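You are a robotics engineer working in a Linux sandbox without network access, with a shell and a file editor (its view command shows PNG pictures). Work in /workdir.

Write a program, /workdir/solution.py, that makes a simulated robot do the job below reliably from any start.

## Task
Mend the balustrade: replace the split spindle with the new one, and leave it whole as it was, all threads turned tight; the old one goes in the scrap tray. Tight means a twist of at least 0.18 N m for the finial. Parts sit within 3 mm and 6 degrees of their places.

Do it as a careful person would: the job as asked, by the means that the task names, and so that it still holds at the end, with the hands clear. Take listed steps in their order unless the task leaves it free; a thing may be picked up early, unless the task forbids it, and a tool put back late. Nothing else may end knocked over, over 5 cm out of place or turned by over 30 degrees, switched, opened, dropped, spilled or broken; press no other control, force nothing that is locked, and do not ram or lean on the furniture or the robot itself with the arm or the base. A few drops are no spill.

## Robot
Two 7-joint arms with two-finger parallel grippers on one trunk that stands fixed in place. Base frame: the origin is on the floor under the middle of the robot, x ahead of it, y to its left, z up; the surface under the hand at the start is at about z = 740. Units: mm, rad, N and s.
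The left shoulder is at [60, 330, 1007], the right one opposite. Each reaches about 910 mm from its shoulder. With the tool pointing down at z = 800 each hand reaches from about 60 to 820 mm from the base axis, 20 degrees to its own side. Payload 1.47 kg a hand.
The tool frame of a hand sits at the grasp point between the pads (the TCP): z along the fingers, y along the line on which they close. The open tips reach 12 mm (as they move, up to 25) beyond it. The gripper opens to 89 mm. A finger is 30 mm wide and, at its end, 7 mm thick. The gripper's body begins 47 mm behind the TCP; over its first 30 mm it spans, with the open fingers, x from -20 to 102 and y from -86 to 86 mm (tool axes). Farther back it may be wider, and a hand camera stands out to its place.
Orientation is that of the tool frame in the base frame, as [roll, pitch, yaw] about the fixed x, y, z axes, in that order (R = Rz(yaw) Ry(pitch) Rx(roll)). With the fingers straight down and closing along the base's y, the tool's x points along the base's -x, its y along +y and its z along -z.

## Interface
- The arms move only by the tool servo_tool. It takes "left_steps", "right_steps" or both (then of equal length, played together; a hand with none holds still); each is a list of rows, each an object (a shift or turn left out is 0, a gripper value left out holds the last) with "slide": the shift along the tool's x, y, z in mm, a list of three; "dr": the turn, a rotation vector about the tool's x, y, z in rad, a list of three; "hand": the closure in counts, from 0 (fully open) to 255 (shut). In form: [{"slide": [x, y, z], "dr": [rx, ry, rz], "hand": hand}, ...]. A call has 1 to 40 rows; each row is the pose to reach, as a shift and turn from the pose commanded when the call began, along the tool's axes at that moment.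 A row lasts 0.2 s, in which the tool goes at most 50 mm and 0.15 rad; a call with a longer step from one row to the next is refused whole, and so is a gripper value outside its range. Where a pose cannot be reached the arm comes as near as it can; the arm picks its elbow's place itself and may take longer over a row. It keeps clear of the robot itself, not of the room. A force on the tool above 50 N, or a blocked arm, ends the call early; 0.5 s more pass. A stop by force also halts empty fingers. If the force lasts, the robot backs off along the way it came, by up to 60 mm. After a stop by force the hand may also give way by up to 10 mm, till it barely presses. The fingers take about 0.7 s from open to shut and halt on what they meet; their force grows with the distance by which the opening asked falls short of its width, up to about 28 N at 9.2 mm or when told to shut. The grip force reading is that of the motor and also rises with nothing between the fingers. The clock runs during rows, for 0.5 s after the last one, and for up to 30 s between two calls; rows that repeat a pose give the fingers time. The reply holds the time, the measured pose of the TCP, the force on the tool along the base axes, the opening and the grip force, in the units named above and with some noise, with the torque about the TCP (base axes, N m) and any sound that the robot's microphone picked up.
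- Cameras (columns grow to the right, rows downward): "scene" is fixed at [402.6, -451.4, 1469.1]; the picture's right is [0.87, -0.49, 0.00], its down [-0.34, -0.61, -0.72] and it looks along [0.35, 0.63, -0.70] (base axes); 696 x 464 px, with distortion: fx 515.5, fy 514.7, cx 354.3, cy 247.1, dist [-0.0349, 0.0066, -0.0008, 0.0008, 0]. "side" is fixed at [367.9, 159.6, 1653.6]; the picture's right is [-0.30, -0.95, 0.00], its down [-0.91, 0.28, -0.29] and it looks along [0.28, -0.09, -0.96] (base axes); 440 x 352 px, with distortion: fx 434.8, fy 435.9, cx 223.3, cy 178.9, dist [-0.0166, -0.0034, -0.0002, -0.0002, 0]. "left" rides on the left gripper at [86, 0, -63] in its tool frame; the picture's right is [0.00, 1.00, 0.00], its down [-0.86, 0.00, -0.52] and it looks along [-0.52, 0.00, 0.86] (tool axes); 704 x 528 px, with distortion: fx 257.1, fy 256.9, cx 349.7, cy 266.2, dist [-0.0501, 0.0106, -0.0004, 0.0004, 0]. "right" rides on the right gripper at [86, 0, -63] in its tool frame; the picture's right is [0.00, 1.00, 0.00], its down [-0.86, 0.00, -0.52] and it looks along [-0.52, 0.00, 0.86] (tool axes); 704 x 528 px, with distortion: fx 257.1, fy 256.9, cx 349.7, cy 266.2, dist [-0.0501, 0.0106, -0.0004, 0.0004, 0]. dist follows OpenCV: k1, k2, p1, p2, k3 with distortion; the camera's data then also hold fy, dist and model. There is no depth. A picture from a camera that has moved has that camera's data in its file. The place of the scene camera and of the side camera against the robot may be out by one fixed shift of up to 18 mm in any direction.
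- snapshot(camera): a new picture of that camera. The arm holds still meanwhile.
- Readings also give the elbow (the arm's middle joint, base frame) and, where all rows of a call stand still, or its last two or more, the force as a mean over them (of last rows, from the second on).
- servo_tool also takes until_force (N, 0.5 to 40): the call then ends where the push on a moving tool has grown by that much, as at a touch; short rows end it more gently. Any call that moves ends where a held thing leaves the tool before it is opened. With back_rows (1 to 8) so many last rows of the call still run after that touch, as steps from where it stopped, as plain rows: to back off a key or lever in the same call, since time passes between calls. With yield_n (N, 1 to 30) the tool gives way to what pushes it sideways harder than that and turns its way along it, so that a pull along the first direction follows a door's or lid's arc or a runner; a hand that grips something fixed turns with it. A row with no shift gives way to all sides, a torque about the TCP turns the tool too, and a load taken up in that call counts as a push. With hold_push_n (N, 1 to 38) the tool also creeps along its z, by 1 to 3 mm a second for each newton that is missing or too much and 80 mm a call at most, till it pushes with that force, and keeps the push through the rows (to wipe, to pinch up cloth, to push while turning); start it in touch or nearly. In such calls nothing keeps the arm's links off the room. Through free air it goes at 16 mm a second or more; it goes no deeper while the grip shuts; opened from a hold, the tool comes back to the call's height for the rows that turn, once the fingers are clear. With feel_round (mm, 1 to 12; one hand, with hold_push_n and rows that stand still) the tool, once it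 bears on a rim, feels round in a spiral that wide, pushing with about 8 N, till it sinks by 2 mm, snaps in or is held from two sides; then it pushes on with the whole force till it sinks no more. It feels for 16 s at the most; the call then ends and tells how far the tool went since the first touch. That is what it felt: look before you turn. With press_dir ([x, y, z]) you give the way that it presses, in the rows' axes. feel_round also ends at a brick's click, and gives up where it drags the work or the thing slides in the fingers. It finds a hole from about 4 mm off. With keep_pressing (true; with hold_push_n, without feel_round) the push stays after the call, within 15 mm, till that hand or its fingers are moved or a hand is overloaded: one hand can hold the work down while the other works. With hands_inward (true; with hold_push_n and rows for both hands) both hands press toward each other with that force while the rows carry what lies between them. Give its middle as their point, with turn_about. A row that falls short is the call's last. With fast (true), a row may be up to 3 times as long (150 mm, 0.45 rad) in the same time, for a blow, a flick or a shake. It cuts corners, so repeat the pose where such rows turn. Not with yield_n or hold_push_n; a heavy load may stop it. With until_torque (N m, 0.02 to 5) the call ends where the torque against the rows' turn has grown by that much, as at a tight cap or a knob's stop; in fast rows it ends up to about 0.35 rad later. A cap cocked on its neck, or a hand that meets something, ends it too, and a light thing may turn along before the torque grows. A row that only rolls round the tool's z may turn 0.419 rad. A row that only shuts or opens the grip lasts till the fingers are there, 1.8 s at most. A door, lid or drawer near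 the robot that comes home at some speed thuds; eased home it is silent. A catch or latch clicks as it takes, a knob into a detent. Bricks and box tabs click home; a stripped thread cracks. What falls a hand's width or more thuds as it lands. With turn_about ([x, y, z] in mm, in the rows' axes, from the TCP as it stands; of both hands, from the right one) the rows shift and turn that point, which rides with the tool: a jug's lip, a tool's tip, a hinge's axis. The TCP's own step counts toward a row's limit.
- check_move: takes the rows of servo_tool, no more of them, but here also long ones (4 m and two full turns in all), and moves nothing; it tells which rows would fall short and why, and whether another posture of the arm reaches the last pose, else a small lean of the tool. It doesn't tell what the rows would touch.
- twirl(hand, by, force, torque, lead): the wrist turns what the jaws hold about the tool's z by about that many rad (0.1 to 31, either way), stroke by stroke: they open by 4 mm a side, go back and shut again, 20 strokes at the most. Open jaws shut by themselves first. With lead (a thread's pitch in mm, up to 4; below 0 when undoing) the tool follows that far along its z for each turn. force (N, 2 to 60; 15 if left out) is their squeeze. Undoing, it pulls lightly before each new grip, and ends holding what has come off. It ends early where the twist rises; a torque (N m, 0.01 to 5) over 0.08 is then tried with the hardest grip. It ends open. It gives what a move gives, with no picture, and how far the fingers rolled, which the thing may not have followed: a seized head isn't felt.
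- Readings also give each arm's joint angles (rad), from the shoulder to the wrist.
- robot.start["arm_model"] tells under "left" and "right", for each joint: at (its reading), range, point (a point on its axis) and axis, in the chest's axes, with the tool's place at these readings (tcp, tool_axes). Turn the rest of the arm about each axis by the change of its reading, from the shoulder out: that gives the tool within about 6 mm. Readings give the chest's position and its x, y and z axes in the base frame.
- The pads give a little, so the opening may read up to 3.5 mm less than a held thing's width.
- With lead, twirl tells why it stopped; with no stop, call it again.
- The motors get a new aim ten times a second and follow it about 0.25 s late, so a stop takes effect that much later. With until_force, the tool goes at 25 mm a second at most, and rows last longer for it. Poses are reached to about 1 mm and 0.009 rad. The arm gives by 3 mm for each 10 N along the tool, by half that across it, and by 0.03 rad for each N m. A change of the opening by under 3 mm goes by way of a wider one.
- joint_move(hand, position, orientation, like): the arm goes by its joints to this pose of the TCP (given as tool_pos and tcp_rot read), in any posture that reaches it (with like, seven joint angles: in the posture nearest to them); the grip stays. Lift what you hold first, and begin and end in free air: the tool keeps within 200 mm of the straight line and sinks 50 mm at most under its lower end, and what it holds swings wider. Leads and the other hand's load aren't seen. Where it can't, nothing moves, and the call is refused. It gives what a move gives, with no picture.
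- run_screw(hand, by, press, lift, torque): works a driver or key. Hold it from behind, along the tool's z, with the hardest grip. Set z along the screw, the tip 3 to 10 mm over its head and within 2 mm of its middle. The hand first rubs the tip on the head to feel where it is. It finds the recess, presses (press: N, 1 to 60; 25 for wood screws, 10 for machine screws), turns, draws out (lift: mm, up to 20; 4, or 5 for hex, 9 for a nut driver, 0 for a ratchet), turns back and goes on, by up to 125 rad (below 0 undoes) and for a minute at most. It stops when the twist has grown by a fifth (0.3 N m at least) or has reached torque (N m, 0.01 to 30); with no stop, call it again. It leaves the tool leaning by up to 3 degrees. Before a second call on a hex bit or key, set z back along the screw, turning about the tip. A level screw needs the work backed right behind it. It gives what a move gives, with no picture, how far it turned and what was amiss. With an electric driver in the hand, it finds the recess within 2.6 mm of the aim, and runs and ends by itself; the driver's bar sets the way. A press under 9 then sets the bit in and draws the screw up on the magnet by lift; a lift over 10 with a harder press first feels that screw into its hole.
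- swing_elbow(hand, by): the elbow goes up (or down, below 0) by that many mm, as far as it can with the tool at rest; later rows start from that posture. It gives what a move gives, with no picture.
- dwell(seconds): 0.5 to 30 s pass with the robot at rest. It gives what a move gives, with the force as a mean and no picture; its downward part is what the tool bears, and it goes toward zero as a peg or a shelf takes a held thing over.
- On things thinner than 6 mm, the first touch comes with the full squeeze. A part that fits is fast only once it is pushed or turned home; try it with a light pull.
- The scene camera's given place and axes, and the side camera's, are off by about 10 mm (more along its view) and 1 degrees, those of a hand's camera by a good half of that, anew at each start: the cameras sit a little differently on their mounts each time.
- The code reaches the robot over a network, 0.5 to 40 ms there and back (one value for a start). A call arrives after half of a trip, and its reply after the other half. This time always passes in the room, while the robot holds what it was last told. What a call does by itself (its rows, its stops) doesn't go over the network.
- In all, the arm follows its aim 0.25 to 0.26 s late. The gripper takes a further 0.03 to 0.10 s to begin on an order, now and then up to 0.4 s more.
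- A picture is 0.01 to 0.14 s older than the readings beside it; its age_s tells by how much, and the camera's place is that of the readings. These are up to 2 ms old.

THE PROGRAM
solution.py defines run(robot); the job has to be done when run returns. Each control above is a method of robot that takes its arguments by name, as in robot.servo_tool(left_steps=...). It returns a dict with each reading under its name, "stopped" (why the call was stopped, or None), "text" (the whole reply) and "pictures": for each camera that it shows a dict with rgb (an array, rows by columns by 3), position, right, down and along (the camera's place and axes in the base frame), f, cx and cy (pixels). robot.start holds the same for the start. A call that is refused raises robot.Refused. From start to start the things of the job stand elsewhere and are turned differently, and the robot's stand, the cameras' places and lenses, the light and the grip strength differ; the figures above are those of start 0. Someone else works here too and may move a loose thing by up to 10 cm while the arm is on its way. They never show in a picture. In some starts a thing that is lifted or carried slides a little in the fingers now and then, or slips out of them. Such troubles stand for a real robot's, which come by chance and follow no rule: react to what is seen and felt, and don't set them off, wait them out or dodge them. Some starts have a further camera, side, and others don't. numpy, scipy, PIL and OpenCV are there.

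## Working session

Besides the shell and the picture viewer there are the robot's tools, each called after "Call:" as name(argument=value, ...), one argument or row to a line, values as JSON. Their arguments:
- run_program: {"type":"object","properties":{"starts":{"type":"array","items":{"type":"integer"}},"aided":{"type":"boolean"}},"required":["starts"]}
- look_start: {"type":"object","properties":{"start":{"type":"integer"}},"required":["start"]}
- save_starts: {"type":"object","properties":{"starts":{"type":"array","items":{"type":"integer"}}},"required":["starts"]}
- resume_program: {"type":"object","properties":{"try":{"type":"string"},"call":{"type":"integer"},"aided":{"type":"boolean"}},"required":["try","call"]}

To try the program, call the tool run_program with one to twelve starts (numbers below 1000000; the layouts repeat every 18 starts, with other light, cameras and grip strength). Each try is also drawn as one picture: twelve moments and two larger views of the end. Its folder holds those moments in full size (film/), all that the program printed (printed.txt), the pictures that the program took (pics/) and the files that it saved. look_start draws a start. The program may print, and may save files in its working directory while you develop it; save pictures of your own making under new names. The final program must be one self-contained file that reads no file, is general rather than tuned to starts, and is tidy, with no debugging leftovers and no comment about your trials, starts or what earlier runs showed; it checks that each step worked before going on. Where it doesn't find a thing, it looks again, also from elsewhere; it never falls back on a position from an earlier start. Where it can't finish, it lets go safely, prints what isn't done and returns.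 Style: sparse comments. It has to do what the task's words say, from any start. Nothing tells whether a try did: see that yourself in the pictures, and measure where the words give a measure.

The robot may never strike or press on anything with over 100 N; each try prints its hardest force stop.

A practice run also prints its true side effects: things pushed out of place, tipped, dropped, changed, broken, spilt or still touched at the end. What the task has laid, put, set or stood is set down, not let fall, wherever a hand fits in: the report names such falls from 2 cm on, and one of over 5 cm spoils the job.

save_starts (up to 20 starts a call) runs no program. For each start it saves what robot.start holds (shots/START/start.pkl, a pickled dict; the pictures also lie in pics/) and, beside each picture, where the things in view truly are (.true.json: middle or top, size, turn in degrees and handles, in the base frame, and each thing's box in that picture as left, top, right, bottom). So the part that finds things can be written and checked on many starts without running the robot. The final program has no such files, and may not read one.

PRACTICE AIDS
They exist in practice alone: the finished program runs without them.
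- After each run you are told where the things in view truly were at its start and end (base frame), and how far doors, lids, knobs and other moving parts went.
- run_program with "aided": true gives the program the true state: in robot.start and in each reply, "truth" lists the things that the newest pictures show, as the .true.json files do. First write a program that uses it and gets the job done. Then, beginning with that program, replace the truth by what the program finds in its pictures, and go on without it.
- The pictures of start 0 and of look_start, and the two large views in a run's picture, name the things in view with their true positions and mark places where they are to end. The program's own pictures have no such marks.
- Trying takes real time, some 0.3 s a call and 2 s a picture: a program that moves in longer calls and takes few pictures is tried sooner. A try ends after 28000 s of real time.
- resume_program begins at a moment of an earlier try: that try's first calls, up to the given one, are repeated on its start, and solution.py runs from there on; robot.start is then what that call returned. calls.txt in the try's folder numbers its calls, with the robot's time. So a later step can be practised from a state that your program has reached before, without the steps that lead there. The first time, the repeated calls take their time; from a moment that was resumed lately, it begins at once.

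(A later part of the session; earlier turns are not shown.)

```bash
cd /workdir; ls; ls runs 2>/dev/null | tail -20; wc -l src/*.py
```

```text
dev
pics
runs
shots
solution.py
src
start0
v
015_start1
015_start12
015_start13
015_start3
015_start4
015_start5
015_start7
015_start8
016_start0
016_start10
016_start11
016_start14
016_start6
016_start9
017_start0
017_start10
017_start11
017_start14
017_start15
017_start6
   95 src/00_head.py
   78 src/10_shapes.py
  249 src/20_vision.py
  152 src/30_finding.py
  165 src/40_arm.py
  130 src/50_planning.py
  261 src/60_bench.py
  396 src/70_job.py
 1526 total
```

```bash
cd /workdir; cat src/00_head.py src/10_shapes.py src/20_vision.py
```

```text
"""Mend the balustrade: finials and rail off, split spindle out, new one in, rail and finials back."""
import contextlib
import copy
import itertools
import math
from collections import namedtuple

import cv2
import numpy as np
from scipy.ndimage import gaussian_filter1d, label, uniform_filter1d
from scipy.spatial.transform import Rotation

X, Y, Z = np.eye(3)
DOWN = np.diag([-1.0, 1.0, -1.0])


class Trouble(Exception):
    """A step failed, but may be tried again after a new look."""


class Lost(Trouble):
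    """The fingers are empty where they should hold a part."""


class Stuck(Exception):
    """The job cannot go on."""


# ---------------------------------------------------------------- geometry

def norm(v):
    return float(np.linalg.norm(v))


def unit(v):
    return np.asarray(v, float) / max(norm(v), 1e-9)


def turn(vector):
    return cv2.Rodrigues(np.asarray(vector, float))[0]


def rotvec(matrix):
    return Rotation.from_matrix(matrix).as_rotvec()


def wrap(angle, period=2 * math.pi):
    return (angle + period / 2) % period - period / 2


def heading(v):
    return math.atan2(v[1], v[0])


def swing(a, b):
    """The shortest turn that takes direction a to b."""
    axis = np.cross(a, b)
    return turn(unit(axis) * math.atan2(norm(axis), a @ b))


def tool_axes(yaw, lean=0.0):
    """Fingers down with the camera facing `yaw`; a positive lean lowers the camera."""
    return turn(Z * yaw) @ turn(-Y * lean) @ DOWN


def at_height(p, z):
    return np.array([p[0], p[1], z], float)


class Pose:
    def __init__(self, p=(0, 0, 0), R=None):
        self.p = np.array(p, float)
        self.R = np.eye(3) if R is None else np.array(R, float)

    def __call__(self, points):
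        return np.asarray(points, float) @ self.R.T + self.p

    def __matmul__(self, other):
        return Pose(self(other.p), self.R @ other.R)

    @property
    def inv(self):
        return Pose(-self.R.T @ self.p, self.R.T)

    def shifted(self, d):
        return Pose(self.p + d, self.R)

    def nudged(self, d):
        """Shifted by d[:3] and turned by d[3:] about its own origin, along the parent's axes."""
        return Pose(self.p + d[:3], turn(d[3:]) @ self.R)

    def toward(self, other, share):
        return self.nudged(share * np.r_[other.p - self.p, rotvec(other.R @ self.R.T)])


# ---------------------------------------------------------------- shapes of the parts (mm)

def ring(radius, z, n=24):
    a = np.arange(n) * 2 * math.pi / n
    return np.c_[radius * np.cos(a), radius * np.sin(a), np.full(n, float(z))]


def lathe(profile):
    return [np.vstack([ring(r0, z0), ring(r1, z1)]) for (z0, r0), (z1, r1) in zip(profile, profile[1:])]


def slab(length, width, low, high, corner=0.0, cuts=1):
    """A box along x with rounded upright edges, cut into short convex pieces."""
    pieces = []
    ends = np.linspace(-length / 2 + corner, length / 2 - corner, cuts + 1)
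    for pair in zip(ends, ends[1:]):
        pieces.append(np.vstack([ring(corner, z, 12 if corner else 1) + (x, side * (width / 2 - corner), 0)
                                 for x in pair for side in (-1, 1) for z in (low, high)]))
    return pieces


def moved(pieces, shift):
    return [piece + shift for piece in pieces]


class Shape:
    """Convex pieces whose outline is sought in the pictures.

    `spine` holds points well inside, `rests` the ways it can rest on a table,
    and `holes` the rims of its holes as (x, z, radius).
    """

    def __init__(self, pieces, colour="wood", spine=(), rests=(), holes=()):
        self.pieces, self.colour, self.rests, self.holes = pieces, colour, rests, holes
        self.spine = np.array(spine, float)
        self.corners = np.vstack(pieces)
        self.width = float(np.ptp(self.corners[:, 1]))
        self.length = float(np.ptp(self.corners, axis=0).max())


def lying(height, rise=0.0):
    return Pose(Z * height, turn(Y * (math.pi / 2 - rise)))


TABLE_ABOUT = 740.0
POST_X = (-165, 165)
HOLE_X = (-110, -55, 0, 55, 110)
SPINDLE_Z, RAIL_Z, FINIAL_Z, SPARE_Z = 65.0, 108.5, 135.0, 53.0
THREAD_PITCH, THREAD_LENGTH = 1.0, 6.0
TRAY_FLOOR = 4.0

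SPINDLE_HALF = [(0, 8.8), (9, 8.1), (17, 5.4), (21, 7.3), (25, 5.6), (28, 8.8), (37, 8.8), (37, 4.7),
                (42.3, 4.7), (46, 2.3)]
SPINDLE_PIECES = lathe([(-z, r) for z, r in SPINDLE_HALF[:0:-1]] + SPINDLE_HALF)
SPINDLE = Shape(SPINDLE_PIECES, "wood", np.outer([-34, -22, -10, 0, 10, 22, 34], Z), [lying(9), Pose(SPARE_Z * Z)])
SPLIT = Shape(SPINDLE_PIECES, "ashen", SPINDLE.spine, [lying(9)])
FINIAL = Shape(lathe([(-20, 10.7), (-15.8, 10.7), (-13.3, 7.4), (-9, 11.8), (-4, 13.3), (2, 13.5), (8, 12.4),
                      (12, 9.8), (15.6, 5), (20, 3.9), (21, 0.5)]),
               spine=[-16 * Z, -7 * Z, 7 * Z, 15 * Z, 7 * X, -7 * X, 7 * Y, -7 * Y],
               rests=[Pose(20 * Z), lying(13.7, 0.15)])
RAIL = Shape(slab(370, 28, -6.5, 6.5, 9.7, 12), spine=np.outer(np.linspace(-178, 178, 14), X),
             rests=[Pose(6.5 * Z), Pose(14 * Z, turn(X * math.pi / 2))],
             holes=[(x, z, 5.7) for x in POST_X + HOLE_X for z in (-6.5, 6.5)])
TRAY = Shape([np.vstack(slab(130, 90, 19, 22, 12) + slab(122, 82, 0, 1, 8))], "red",
             [(x, y, 8) for x in (-50, -17, 17, 50) for y in (-30, 0, 30)], [Pose()])
TRAY_WALLS = Shape(slab(130, 90, 0, TRAY_FLOOR) + [piece for side in (-1, 1) for piece in
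                   moved(slab(130, 3, 0, 22), side * 43.5 * Y) + moved(slab(3, 90, 0, 22), side * 63.5 * X)])
POST = lathe([(28, 12.8), (40, 12.8), (44, 7.8), (56, 11.7), (80, 7.8), (86, 11.8), (90, 8.7), (93, 11.8),
              (102, 11.8)])
FRAME = Shape(slab(379, 43.5, 8, 28, 2, 6) + [piece for x in POST_X for piece in
                                              moved(POST + lathe([(102, 3), (126, 3)]), x * X)])
BALUSTRADE = Shape(FRAME.pieces + moved(RAIL.pieces, RAIL_Z * Z)
                   + [piece for x in POST_X for piece in moved(FINIAL.pieces, (x, 0, FINIAL_Z))]
                   + [piece for x in HOLE_X for piece in moved(SPINDLE_PIECES, (x, 0, SPINDLE_Z))],
                   spine=[(x, 0, z) for x in np.linspace(-175, 175, 15) for z in (18, RAIL_Z)]
                   + [(x, 0, z) for x in POST_X for z in (45, 60, 75, 90, FINIAL_Z - 5, FINIAL_Z + 8)], rests=[Pose()])


# ---------------------------------------------------------------- pictures

def ramp(x, low, high):
    return np.clip((x - low) / (high - low), 0, 1)


def sample(image, uv):
    uv = np.asarray(uv, np.float32)
    return cv2.remap(image, uv[..., 0], uv[..., 1], cv2.INTER_LINEAR, borderMode=cv2.BORDER_REPLICATE)


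def tip_reach(opening):
    """How far the finger tips stand beyond the TCP."""
    return math.sqrt(55.0 ** 2 - (opening / 2 - 8.9) ** 2) - 30.0


def hand_boxes(opening):
    """The gripper as (low corner, high corner) boxes in the tool frame; the first two are the pads."""
    tip, half = tip_reach(opening), opening / 2
    fingers = [((-15, half, tip - 38), (15, half + 8, tip)),
               ((-15, half + 2, tip - 60), (15, half + 18, tip - 30)),
               ((-18, min(half + 2, 30), -100), (18, half + 30, tip - 52)),
               ((-18, half + 20, -100), (18, max(half + 43, 56), tip - 64))]
    boxes = []
    for low, high in fingers:
        boxes += [(low, high), ((low[0], -high[1], low[2]), (high[0], -low[1], high[2]))]
    return boxes + [((-22, -46, -77), (30, 46, -47)), ((-40, -50, -150), (40, 50, -77)),
                    ((-68, -24, -150), (-30, 24, -85)), ((66, -18, -85), (104, 18, -45)),
                    ((30, -8, -125), (80, 8, -70)), ((-48, -48, -210), (48, 48, -150)),
                    ((-85, -85, -330), (85, 85, -210))]


class Camera:
    """A hand camera: where it really sits on the tool, and what grey looks like to it."""

    def __init__(self, mount):
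        self.given = self.mount = mount
        self.greys = []


class View:
    """One picture, with maps of how well each pixel matches each material."""

    def __init__(self, picture, camera, tool, opening):
        self.camera, self.tool, self.opening = camera, tool, opening
        self.focal = np.array([picture["f"], picture.get("fy", picture["f"])], float)
        self.centre = np.array([picture["cx"], picture["cy"]], float)
        self.dist = np.array(picture.get("dist", np.zeros(5)), float)
        rgb = np.asarray(picture["rgb"], np.float32)
        self.size = rgb.shape[:2]
        self.rgb = rgb / self.table_grey(cv2.GaussianBlur(rgb, (0, 0), 2.0))
        red, green, blue = cv2.split(cv2.GaussianBlur(self.rgb, (0, 0), 0.8))
        warmth = (red - blue) / (red + 0.08)
        hue = (green - blue) / np.maximum(red - blue, 0.02)
        strong = ramp(warmth, 0.2, 0.38)
        ashen = ramp(warmth, 0.05, 0.11) * ramp(warmth, 0.46, 0.36) * ramp(hue, 0.15, 0.25) * ramp(green, 0.08, 0.18)
        self.maps = {
            "wood": strong * ramp(hue, 0.1, 0.18) * ramp(hue, 0.52, 0.44),
            "red": ramp(warmth, 0.15, 0.3) * ramp(hue, 0.18, 0.11),
            "ashen": cv2.morphologyEx(ashen, cv2.MORPH_OPEN, np.ones((3, 3), np.uint8)),
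            "table": ramp(np.abs(warmth), 0.09, 0.05) * ramp(green, 0.3, 0.45)}
        self.covered = np.zeros(self.size, np.uint8)
        self.gripper_for = self.gripper = None

    def table_grey(self, soft):
        gx, gy = np.meshgrid(np.arange(180, 900, 12), np.arange(-450, 450, 12))
        uv, seen = self.project(np.c_[gx.ravel(), gy.ravel(), np.full(gx.size, TABLE_ABOUT)])
        colours = sample(soft, uv[None, seen])[0] if seen.sum() > 50 else soft[::8, ::8].reshape(-1, 3)
        top = colours.max(1)
        plain = colours[(top > 0.5 * np.percentile(top, 80)) & (top - colours.min(1) < 0.3 * top)]
        return np.maximum(np.median(plain if len(plain) else colours, axis=0), 1).astype(np.float32)

    @property
    def pose(self):
        return self.tool @ self.camera.mount

    def pixels(self, local):
        xy = np.clip(local[..., :2] / np.maximum(local[..., 2:], 1.0), -4, 4)
        x, y = xy[..., 0], xy[..., 1]
        k1, k2, p1, p2, k3 = self.dist
        r2 = np.minimum(x * x + y * y, 5.0)
        gain = 1 + r2 * (k1 + r2 * (k2 + r2 * k3))
        bent = np.stack([x * gain + 2 * p1 * x * y + p2 * (r2 + 2 * x * x),
                         y * gain + p1 * (r2 + 2 * y * y) + 2 * p2 * x * y], -1)
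        return bent * self.focal + self.centre

    def within(self, uv, margin=0):
        return ((uv >= margin) & (uv <= np.array(self.size[::-1]) - 1 - margin)).all(-1)

    def project(self, points):
        local = self.pose.inv(points)
        uv = self.pixels(local)
        return uv, (local[..., 2] > 10) & self.within(uv)

    def outlines(self, pieces, pose):
        """For each piece, the corners that bound it in the picture, in order."""
        local = self.pose.inv @ pose
        for piece in pieces:
            q = local(piece)
            if q[:, 2].min() > 8:
                hull = cv2.convexHull((q[:, :2] / q[:, 2:]).astype(np.float32), returnPoints=False).ravel()
                yield piece[hull], self.pixels(q[hull])

    def paint(self, outlines):
        mask = np.zeros(self.size, np.uint8)
        for _, uv in outlines:
            cv2.fillConvexPoly(mask, np.round(uv * 16).astype(np.int32), 1, shift=4)
        return mask

    def silhouette(self, shape, pose, grow=0):
        mask = self.paint(self.outlines(shape.pieces, pose))
        return cv2.dilate(mask, np.ones((2 * grow + 1,) * 2, np.uint8))

    @property
    def hidden(self):
        """The pixels that the camera's own gripper or other known things cover."""
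        if self.gripper_for is not self.camera.mount:
            boxes = [np.array(np.meshgrid(*zip(*box))).reshape(3, -1).T for box in hand_boxes(self.opening)[:9]]
            boxes = [np.maximum(box, (-99, -99, -65)) for box in boxes]
            grow = 25 if self.camera.mount is self.camera.given else 2
            self.gripper_for, self.gripper = self.camera.mount, self.silhouette(Shape(boxes), self.tool, grow)
        return self.gripper | self.covered

    def cover(self, things):
        self.covered = np.zeros(self.size, np.uint8)
        for shape, pose in things:
            self.covered |= self.silhouette(shape, pose, 3)

    def read(self, image, points):
        """The image's values where the points appear, and which of them are in plain view."""
        uv, seen = self.project(points)
        column, row = np.moveaxis(np.where(seen[..., None], np.round(uv), 0).astype(int), -1, 0)
        return image[row, column], seen & (self.hidden[row, column] == 0)

    def contour(self, shape, pose):
        """Points of the shape on its outline, with their pixels and outward normals."""
        outlines = list(self.outlines(shape.pieces, pose))
        if not outlines:
            return np.zeros((0, 3)), np.zeros((0, 2)), np.zeros((0, 2))
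        a, ua = (np.vstack(part) for part in zip(*outlines))
        b, ub = (np.vstack([np.roll(v, -1, 0) for v in part]) for part in zip(*outlines))
        length = np.linalg.norm(ub - ua, axis=1) + 1e-9
        ends = np.cumsum(length)
        along = np.arange(0.7, ends[-1], 2.5)
        i = np.searchsorted(ends, along)
        points = b[i] + (a - b)[i] * ((ends[i] - along) / length[i])[:, None]
        normal = ((ub - ua) / length[:, None])[i, ::-1] * (1, -1)
        uv, _ = self.project(pose(points))
        keep = self.within(uv, 4)
        points, uv, normal = points[keep], uv[keep], normal[keep]
        column, row = np.round(uv + 2 * normal).astype(int).T
        keep = self.paint(outlines)[row, column] == 0
        return points[keep], uv[keep], normal[keep]

    def rims(self, shape, pose):
        """The same for the rims of the holes that face the camera; normals point into the hole."""
        eye = pose.inv(self.pose.p)
        points = np.array([ring(r, z, 20) + x * X for x, z, r in shape.holes
                           if (eye[2] - z) * np.sign(z) > 0.3 * norm(eye - x * X)]).reshape(-1, 20, 3)
        uv, seen = self.project(pose(points))
        normal = (np.roll(uv, 1, 1) - np.roll(uv, -1, 1))[..., ::-1] * (1, -1)
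        normal *= np.sign((normal * (np.roll(uv, 10, 1) - uv)).sum(-1, keepdims=True))
        normal /= np.linalg.norm(normal, axis=-1, keepdims=True) + 1e-9
        keep = seen & self.within(uv, 4)
        return points[keep], uv[keep], normal[keep]

    def edges(self, shape, pose, reach):
        """Match the outline to edges within `reach` pixels: points, pixels found, normals, weights."""
        outer, inner = self.contour(shape, pose), self.rims(shape, pose)
        points, uv, normal = (np.vstack(pair) for pair in zip(outer, inner))
        column, row = np.round(uv - 2 * normal).astype(int).T
        keep = self.hidden[row, column] == 0
        is_rim = (np.arange(len(uv)) >= len(outer[0]))[keep]
        points, uv, normal = points[keep], uv[keep], normal[keep]
        if not len(uv):
            return points, uv, normal, np.zeros(0)
        s = np.arange(-reach - 4, reach + 4.1, 0.5)
        lines = uv[:, None] + s[:, None] * normal[:, None]
        rgb = sample(self.rgb, lines)
        slope = gaussian_filter1d(rgb, 1.3, axis=1, order=1)
        member = uniform_filter1d(sample(self.maps[shape.colour], lines), 5, axis=1)
        red = uniform_filter1d(rgb[..., 0], 5, axis=1)
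        step = np.clip(np.roll(member, 4, 1) - np.roll(member, -4, 1), 0, 1)
        darker = ramp(np.roll(red, -4, 1) / (np.roll(red, 4, 1) + 0.02), 0.85, 0.55) * np.roll(member, 4, 1)
        step[is_rim] = np.maximum(step, darker)[is_rim]
        sharp = np.linalg.norm(slope, axis=2)
        score = step * np.sqrt(sharp) * np.exp(-0.5 * (s / reach) ** 2) * (np.abs(s) <= reach)
        k = np.arange(len(uv))
        best = np.clip(score.argmax(1), 4, len(s) - 5)
        weight = ramp(step[k, best], 0.3, 0.6) * (score[k, best] > 0)
        best += sharp[k[:, None], best[:, None] + np.arange(-2, 3)].argmax(1) - 2
        before, peak, after = sharp[k, best - 1], sharp[k, best], sharp[k, best + 1]
        fine = np.clip(0.5 * (after - before) / np.maximum(2 * peak - before - after, 1e-6), -0.5, 0.5)
        return points, uv + (s[best] + 0.5 * fine)[:, None] * normal, normal, weight


def solve(misses, weight, prior, scale):
    """A few robust Gauss-Newton steps; `prior` is the offset from the first guess, in its sigmas."""
    x = np.zeros(len(prior))
    base = misses(x)
    jacobian = np.array([(misses(step) - base) / 1e-3 for step in 1e-3 * np.eye(len(x))]).T
    for _ in range(8):
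        w = weight / (1 + ((base + jacobian @ x) / scale) ** 2) ** 2 / (2 * scale) ** 2
        x = -np.linalg.solve(jacobian.T * w @ jacobian + np.eye(len(x)), jacobian.T @ (w * base) + prior)
    return x


def fit(views, shape, pose, freedom, reaches=(12, 8, 5, 3, 2, 2), calibrate=False):
    """Fit a shape's pose to the pictures, and with `calibrate` the cameras' mounts too.

    Each row of `freedom` is a shift and turn by which the guess may well be out.
    Returns the pose and the share of the outline that lies on an edge.
    """
    freedom = np.asarray(freedom, float)
    cameras = list({id(v.camera): v.camera for v in views}.values()) if calibrate else []
    slack = np.array([8, 8, 8, 0.015, 0.015, 0.015])
    n = len(freedom)
    total = np.zeros(n)
    share = 0.0
    for reach in reaches:
        found = [view.edges(shape, pose, reach) for view in views]
        weight = np.concatenate([f[3] for f in found])
        if weight.sum() < 8:
            return pose, 0.0

        def mounts(x):
            return {id(c): c.mount.nudged(d * slack) for c, d in zip(cameras, x[n:].reshape(-1, 6))}

        def misses(x):
            placed, mount = pose.nudged(x[:n] @ freedom), mounts(x)
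            local = [(v.tool @ mount.get(id(v.camera), v.camera.mount)).inv @ placed for v in views]
            return np.concatenate([((v.pixels(t(points)) - uv) * normal).sum(1)
                                   for v, t, (points, uv, normal, _) in zip(views, local, found)])

        offsets = [np.r_[c.mount.p - c.given.p, rotvec(c.mount.R @ c.given.R.T)] / slack for c in cameras]
        x = solve(misses, weight, np.concatenate([total] + offsets), 0.6 * reach)
        share = float(np.mean((weight > 0.3) & (np.abs(misses(x)) < 1.5)))
        for camera, mount in zip(cameras, mounts(x).values()):
            camera.mount = mount
        pose = pose.nudged(x[:n] @ freedom)
        total += x[:n]
    return pose, share


def free(shift=(0, 0, 0), turns=(0, 0, 0)):
    sigma = np.r_[shift, turns].astype(float)
    return np.diag(sigma)[sigma > 0]
```

```bash
cd /workdir; cat src/30_finding.py src/40_arm.py
```

```text
# ---------------------------------------------------------------- finding things

IN_VIEW, FILLED = 0.25, 0.5
Match = namedtuple("Match", "score pose")
NO_MATCH = Match(0.0, None)


def guesses(views, shape, spots, count):
    """The likeliest resting poses on `spots`: the spine on the shape's colour, the surroundings not."""
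    maps = [cv2.GaussianBlur(view.maps[shape.colour], (0, 0), 2.5) for view in views]

    def colour_at(points):
        readings = [view.read(image, points) for view, image in zip(views, maps)]
        total = sum((value * seen).mean(1) for value, seen in readings)
        return (total + 0.06) / (sum(seen.mean(1) for _, seen in readings) + 0.2)

    found = []
    for rest in shape.rests:
        spine = rest(shape.spine)
        middle = spine.mean(0)
        half = np.abs(rest(shape.corners)).max(0) * (1, 1, 0)
        halo = rest.p + (half + (9, 9, 0)) * [(1, 0, 0), (-1, 0, 0), (0.5, 1, 0), (0.5, -1, 0), (-0.5, 1, 0),
                                              (-0.5, -1, 0)]
        near = spots[colour_at(spots[:, None] + middle) > 0.31]
        if not len(near):
            continue
        period = 2 * math.pi if shape is FINIAL else math.pi
        yaws = np.arange(0, period, 6 / half[0]) if half[0] > 1.2 * half[1] else [0.0]
        scores = np.array([colour_at(near[:, None] + spine @ turn(Z * -yaw))
                           - 0.4 * colour_at(near[:, None] + halo @ turn(Z * -yaw)) for yaw in yaws])
        for _ in range(count):
            k, i = np.unravel_index(scores.argmax(), scores.shape)
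            if scores[k, i] < 0.2:
                break
            found.append((scores[k, i], Pose(near[i], turn(Z * yaws[k])) @ rest))
            alike = np.abs(wrap(np.array(yaws) - yaws[k], period)) < 25 / half[0]
            scores[np.ix_(alike, np.linalg.norm(near - near[i], axis=1) < 18)] = 0
    return [pose for _, pose in sorted(found, key=lambda item: -item[0])[:count]]


def filling(views, shape, pose):
    """The share of the visible silhouette that has the colour, and how much of it is visible at best."""
    inside, area, visible = 0.0, 1e-6, 0.0
    for view in views:
        whole = view.silhouette(shape, pose) > 0
        plain = whole & (view.hidden == 0)
        inside += view.maps[shape.colour][plain].sum()
        area += plain.sum()
        visible = max(visible, view.project(pose(shape.spine))[1].mean() * plain.sum() / max(whole.sum(), 1))
    return inside / area, visible


def grid(low, high, step, z):
    x, y = np.meshgrid(np.arange(low[0], high[0], step), np.arange(low[1], high[1], step), indexing="ij")
    return np.stack([x, y, np.full(x.shape, z)], -1).astype(float)


def lumps(views, shape, table):
    """Clouds of points, about as big as the shape, that have its colour in nearly all the pictures."""
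    cells = grid((240, -450), (900, 500), 5, table)[:, :, None] + np.arange(4, 160, 5)[:, None] * Z
    hits, misses = np.zeros((2,) + cells.shape[:3])
    for view in views[::-1]:
        alive = misses < 2
        value, seen = view.read(cv2.GaussianBlur(view.maps[shape.colour], (0, 0), 2.0), cells[alive])
        hits[alive] += seen & (value > 0.6)
        misses[alive] += seen & (value <= 0.6)
    labels, count = label((misses < 2) & (hits >= 2 + 3 * misses), np.ones((3, 3, 3)))
    bulk = np.bincount(labels.ravel()) * 5 ** 3 / np.prod(np.ptp(shape.corners, axis=0))
    return [cells[labels == k] for k in range(1, count + 1) if 0.12 < bulk[k] < 4]


def attitudes(shape, cloud):
    """Poses at which the shape would fill a cloud of points, which may lack one end."""
    middle = cloud.mean(0)
    if shape is FINIAL:
        return [Pose(middle)] + [Pose(middle, turn(Z * heading(way)) @ FINIAL.rests[1].R) for way in ring(1, 0, 6)]
    axis = np.linalg.svd((cloud - middle) * (1, 1, 0.3), full_matrices=False)[2][0]
    axis = unit(axis / (1, 1, 0.3))
    along = (cloud - middle) @ axis
    shifts = {round(shift / 8) * 8 for shift in (0, along.min() + shape.length / 2, along.max() - shape.length / 2)}
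    lie = turn(Z * heading(axis)) @ turn(-Y * math.asin(axis[2]))
    turns = [turn(X * roll) for roll in (0, -0.7, 0.7, math.pi / 2)] if shape is RAIL else [lying(0).R]
    return [Pose(middle + shift * axis, lie @ R) for shift in shifts for R in turns]


def near_seat(pose, seats):
    return any(norm(pose.p - seat.p) < 15 for seat in seats)


def match(views, shape, pose, seats=(), loose=False):
    """Fit the shape from a pose; the score (0 to 2) tells how well the pictures bear the fit out."""
    if loose:
        freedom = free((8, 8, 8), (0.2, 0.2, 0.2))
    elif near_seat(pose, seats):
        freedom = free((0.5, 0.5, 5), (0.02, 0.02, 0.003))
    else:
        standing = shape in (FINIAL, SPINDLE) and abs(pose.R[2, 2]) > 0.9
        freedom = free((8, 8, 0), (0, 0, 0 if standing else 0.3))
    pose, share = fit(views, shape, pose, freedom)
    fill, visible = filling(views, shape, pose)
    return Match((share + fill) * (share > 0.52 and fill > FILLED and visible > IN_VIEW), pose)


def lookalikes(shape, pose):
    """Other poses at which the shape looks much the same."""
    if shape is FINIAL:
        foot, yaw = at_height(pose.p, pose(shape.corners)[:, 2].min()), heading(pose.R[:, 2])
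        return ([Pose(foot) @ shape.rests[0]]
                + [Pose(foot, turn(Z * (yaw + k * math.pi / 2))) @ shape.rests[1] for k in range(4)])
    return [pose @ Pose(x * X) for x in HOLE_X if x and shape is RAIL]


def best_match(views, shape, poses, seats=(), loose=False):
    best = max((match(views, shape, pose, seats, loose) for pose in poses), key=lambda m: m.score, default=NO_MATCH)
    if best.score and not near_seat(best.pose, seats):
        for pose in lookalikes(shape, best.pose):
            other = match(views, shape, pose, (), loose)
            if other.score > best.score + 0.025:
                best = other
    return best


def trued(shape, pose):
    """The pose made upright if it nearly is; else a round part is rolled till its y axis is level."""
    axis = pose.R[:, 2]
    level = Pose(pose.p, swing(axis, math.copysign(1, axis[2]) * Z) @ pose.R)
    if np.abs(level(shape.corners) - pose(shape.corners)).max() < 2.5:
        return level
    return pose if shape is RAIL else Pose(pose.p, turn(Z * heading(axis)) @ lying(0, math.asin(axis[2])).R)


def apart(shape, a, b):
    """How far a shape at one pose is from itself at another, whichever way round it lies."""
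    return float(np.linalg.norm(a(shape.spine)[:, None] - b(shape.spine), axis=2).min(1).max())


def find_balustrade(views):
    """Its frame, with x along the rail to the left, before the cameras are calibrated."""
    spots = grid((300, -450), (850, 450), 6, TABLE_ABOUT).reshape(-1, 3)

    def rough(view, pose):
        return fit([view], BALUSTRADE, pose, free((15, 15, 10), (0, 0, 0.05)), (14, 9, 5, 3, 2))

    fits = [rough(view, guess) for view in views for guess in guesses([view], BALUSTRADE, spots, 6)]
    pose, share = max(fits, key=lambda found: found[1], default=(None, 0.0))
    if share < 0.55:
        return None
    pose = Pose(at_height(pose.p, TABLE_ABOUT), turn(Z * (heading(pose.R[:, 0]) % math.pi)))
    # The spindles repeat, so a fit may be a whole number of them out.
    return max((pose @ Pose(x * X) for x in HOLE_X), key=lambda pose: sum(rough(view, pose)[1] for view in views))


# ---------------------------------------------------------------- the arms

def spaced(poses, step, angle):
    """The path through the poses, without its start, cut into steps of at most `step` mm and `angle` rad."""
    path = []
    for a, b in zip(poses, poses[1:]):
        n = math.ceil(max(norm(b.p - a.p) / step, norm(rotvec(b.R @ a.R.T)) / angle) - 1e-6)
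        path += [a.toward(b, (k + 1) / n) for k in range(n)]
    return path or poses[-1:]


def rows_from(start, poses):
    rows, last = [], np.zeros(3)
    for pose in poses:
        local = start.inv @ pose
        vector = rotvec(local.R)
        last = min((vector + k * 2 * math.pi * unit(vector) for k in (0, -1, 1)), key=lambda v: norm(v - last))
        rows.append({"slide": local.p.tolist(), "dr": last.tolist()})
    return rows


def hand_points(opening):
    points = []
    for low, high in hand_boxes(opening):
        step = 6 if high[2] > -60 else 14
        axes = [np.linspace(a, b, math.ceil((b - a) / step) + 1) for a, b in zip(low, high)]
        block = np.stack(np.meshgrid(*axes), -1).reshape(-1, 3)
        points.append(block[(np.isclose(block, low) | np.isclose(block, high)).any(1)])
    return np.vstack(points)


def upright(pose):
    """The tool hung straight down from about the same wrist."""
    return Pose(pose.p - 180 * pose.R[:, 2] * (1, 1, 0), tool_axes(heading(pose.R[:, 1]) - math.pi / 2))


class Arm:
    """One arm. Its `twist` is the last joint's turn: 0 and 2 pi lie just past the stops."""

    def __init__(self, robot, side):
        self.robot, self.side = robot, side
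        self.sign = 1 if side == "left" else -1
        chest = Pose(robot.start["chest position"], np.transpose(robot.start["chest axes"]))
        self.shoulder = chest(robot.start["arm_model"][side]["point"][0])
        self.rest = self.posed(at_height(self.shoulder + (340, -70 * self.sign, 0), TABLE_ABOUT + 300), math.pi)
        self.camera = self.view = self.held = self.hold = None
        self.read(robot.start)

    def read(self, reply):
        side = self.side
        self.pose = Pose(reply[side + "_tool_pos"], Rotation.from_euler("xyz", reply[side + "_tcp_rot"]).as_matrix())
        self.opening = max(reply[side + "_gripper_width"], 0.0)
        self.torque = reply[side + "_ft_torque"][2]
        self.stopped = reply["stopped"]
        if self.held and (self.opening < 4 or "left the tool" in (self.stopped or "")):
            part, self.held = self.held, None
            raise Lost(f"the {part.name} left the fingers")

    def servo(self, rows, **options):
        self.read(self.robot.servo_tool(**{self.side + "_steps": rows}, **options))

    def look(self):
        picture = self.robot.snapshot(camera=self.side)["pictures"][self.side]
        if self.camera is None:
            axes = Rotation.from_matrix(np.c_[picture["right"], picture["down"], picture["along"]]).as_matrix()
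            self.camera = Camera(self.pose.inv @ Pose(picture["position"], axes))
        self.view = View(picture, self.camera, self.pose, self.opening)
        return self.view

    def bulk(self):
        """Points on the hand and its load, in the tool frame."""
        return np.vstack([hand_points(self.opening)] + ([self.hold(self.held.shape.corners)] if self.held else []))

    def twist(self, pose):
        pose = upright(pose)
        return self.sign * (heading(-pose.R[:, 0]) - heading(pose.p - self.shoulder)) % (2 * math.pi)

    def posed(self, p, twist):
        return Pose(p, tool_axes(heading(p - self.shoulder) + self.sign * twist))

    def stretch(self, pose):
        """How far from the shoulder the wrist has to be, as a share of the arm's length."""
        wrist = pose.R.T @ (pose.p - self.shoulder) - 247 * Z
        return math.hypot(norm(wrist[:2]) - 76, wrist[2]) / 649

    def at_ease(self, pose):
        return abs(self.twist(pose) - math.pi) < 2.8 and self.stretch(pose) < 0.98

    def nearest(self, p, twist):
        """The same as `posed`, but kept between the shoulders and within easy reach."""
        p = np.clip(p, (300, -abs(self.shoulder[1]), 0), (900, abs(self.shoulder[1]), 2000))
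        for share in np.arange(0, 0.8, 0.02):
            pose = self.posed(p + share * (self.shoulder - p) * (1, 1, 0), twist)
            if self.stretch(pose) < 0.95:
                break
        return pose

    def way(self, start, goal):
        """Closely spaced poses to the goal. The hand travels at a middling twist, or the elbow swings out."""
        a, b = upright(start), upright(goal)
        first, last = self.twist(a), self.twist(b)
        if norm((goal.p - start.p)[:2]) < 120 and norm(rotvec(goal.R @ start.R.T)) < 0.4 and abs(last - first) < 2:
            return spaced([start, goal], 20, 0.14)
        leave, arrive = np.clip([first, last], math.pi - 1.3, math.pi + 1.3)
        corners = [np.r_[a.p, first], np.r_[a.p, leave], np.r_[b.p, arrive], np.r_[b.p, last]]
        stages = [stage for u, v in zip(corners, corners[1:]) for stage in
                  np.linspace(u, v, math.ceil(max(norm((v - u)[:3]) / 19, abs(v - u)[3] / 0.135)) + 1)]
        return spaced([start] + [self.posed(stage[:3], stage[3]) for stage in stages] + [goal], 20, 0.14)

    def reaches(self, *legs):
        path = [pose for leg in legs for pose in leg[::-(len(leg) * len(legs) // 40 + 1)][::-1]]
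        try:
            reply = self.robot.check_move(**{self.side + "_steps": rows_from(self.pose, path)})
        except self.robot.Refused:
            return False
        return "fall short" not in reply["text"]

    def follow(self, poses, step=30, **options):
        """Go through the poses; False if something stopped the arm."""
        path = [self.pose] + spaced([self.pose] + list(poses), step, 0.145)
        for k in range(0, len(path) - 1, 36):
            self.servo(rows_from(path[k], path[k + 1:k + 37]), **options)
            if self.stopped:
                return False
        return True

    def rise(self, by, step=20, **options):
        return self.follow([self.pose.shifted(by * Z)], step, **options)

    def settle(self, goal, within=0.6):
        """Creep up on a pose; the joints stick a little, so each try goes only part of the way."""
        for _ in range(8):
            miss, askew = norm((goal.p - self.pose.p) * (1, 1, 0.5)), rotvec(goal.R @ self.pose.R.T)
            if miss < within and norm(askew * (0.5, 0.5, 1)) < 0.008 * within:
                return
            if not self.follow([self.pose.toward(goal, 1.0 if miss > 2.5 or norm(askew) > 0.02 else 0.55)], 15):
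                break
        if norm(goal.p - self.pose.p) > 3:
            raise Trouble(f"the {self.side} hand did not get to its place")

    def roll(self, angle, advance=0.0, step=0.41, **options):
        n = max(math.ceil(abs(angle) / step), 1)
        self.servo([{"slide": [0, 0, advance * k / n], "dr": [0, 0, angle * k / n]} for k in range(1, n + 1)],
                   **options)

    def roll_to(self, twist):
        self.roll((self.twist(self.pose) - twist) * self.sign)

    def wait(self, seconds):
        self.read(self.robot.dwell(seconds=seconds))

    def open(self, width):
        self.held = None
        self.servo([{"hand": round(float(np.interp(width, (0, 18.8, 36.7, 54, 88.7), (250, 200, 150, 100, 0))))}])

    def shut(self):
        self.servo([{"hand": 255}])

    def unwind(self):
        """Go through free air to the resting place, in the posture with the elbow on top."""
        self.read(self.robot.joint_move(hand=self.side, position=self.rest.p.tolist(),
                                        orientation=Rotation.from_matrix(self.rest.R).as_euler("xyz").tolist(),
                                        like=[0.2, -0.3, 0, 2.1, 0, 1.3, 0]))
```

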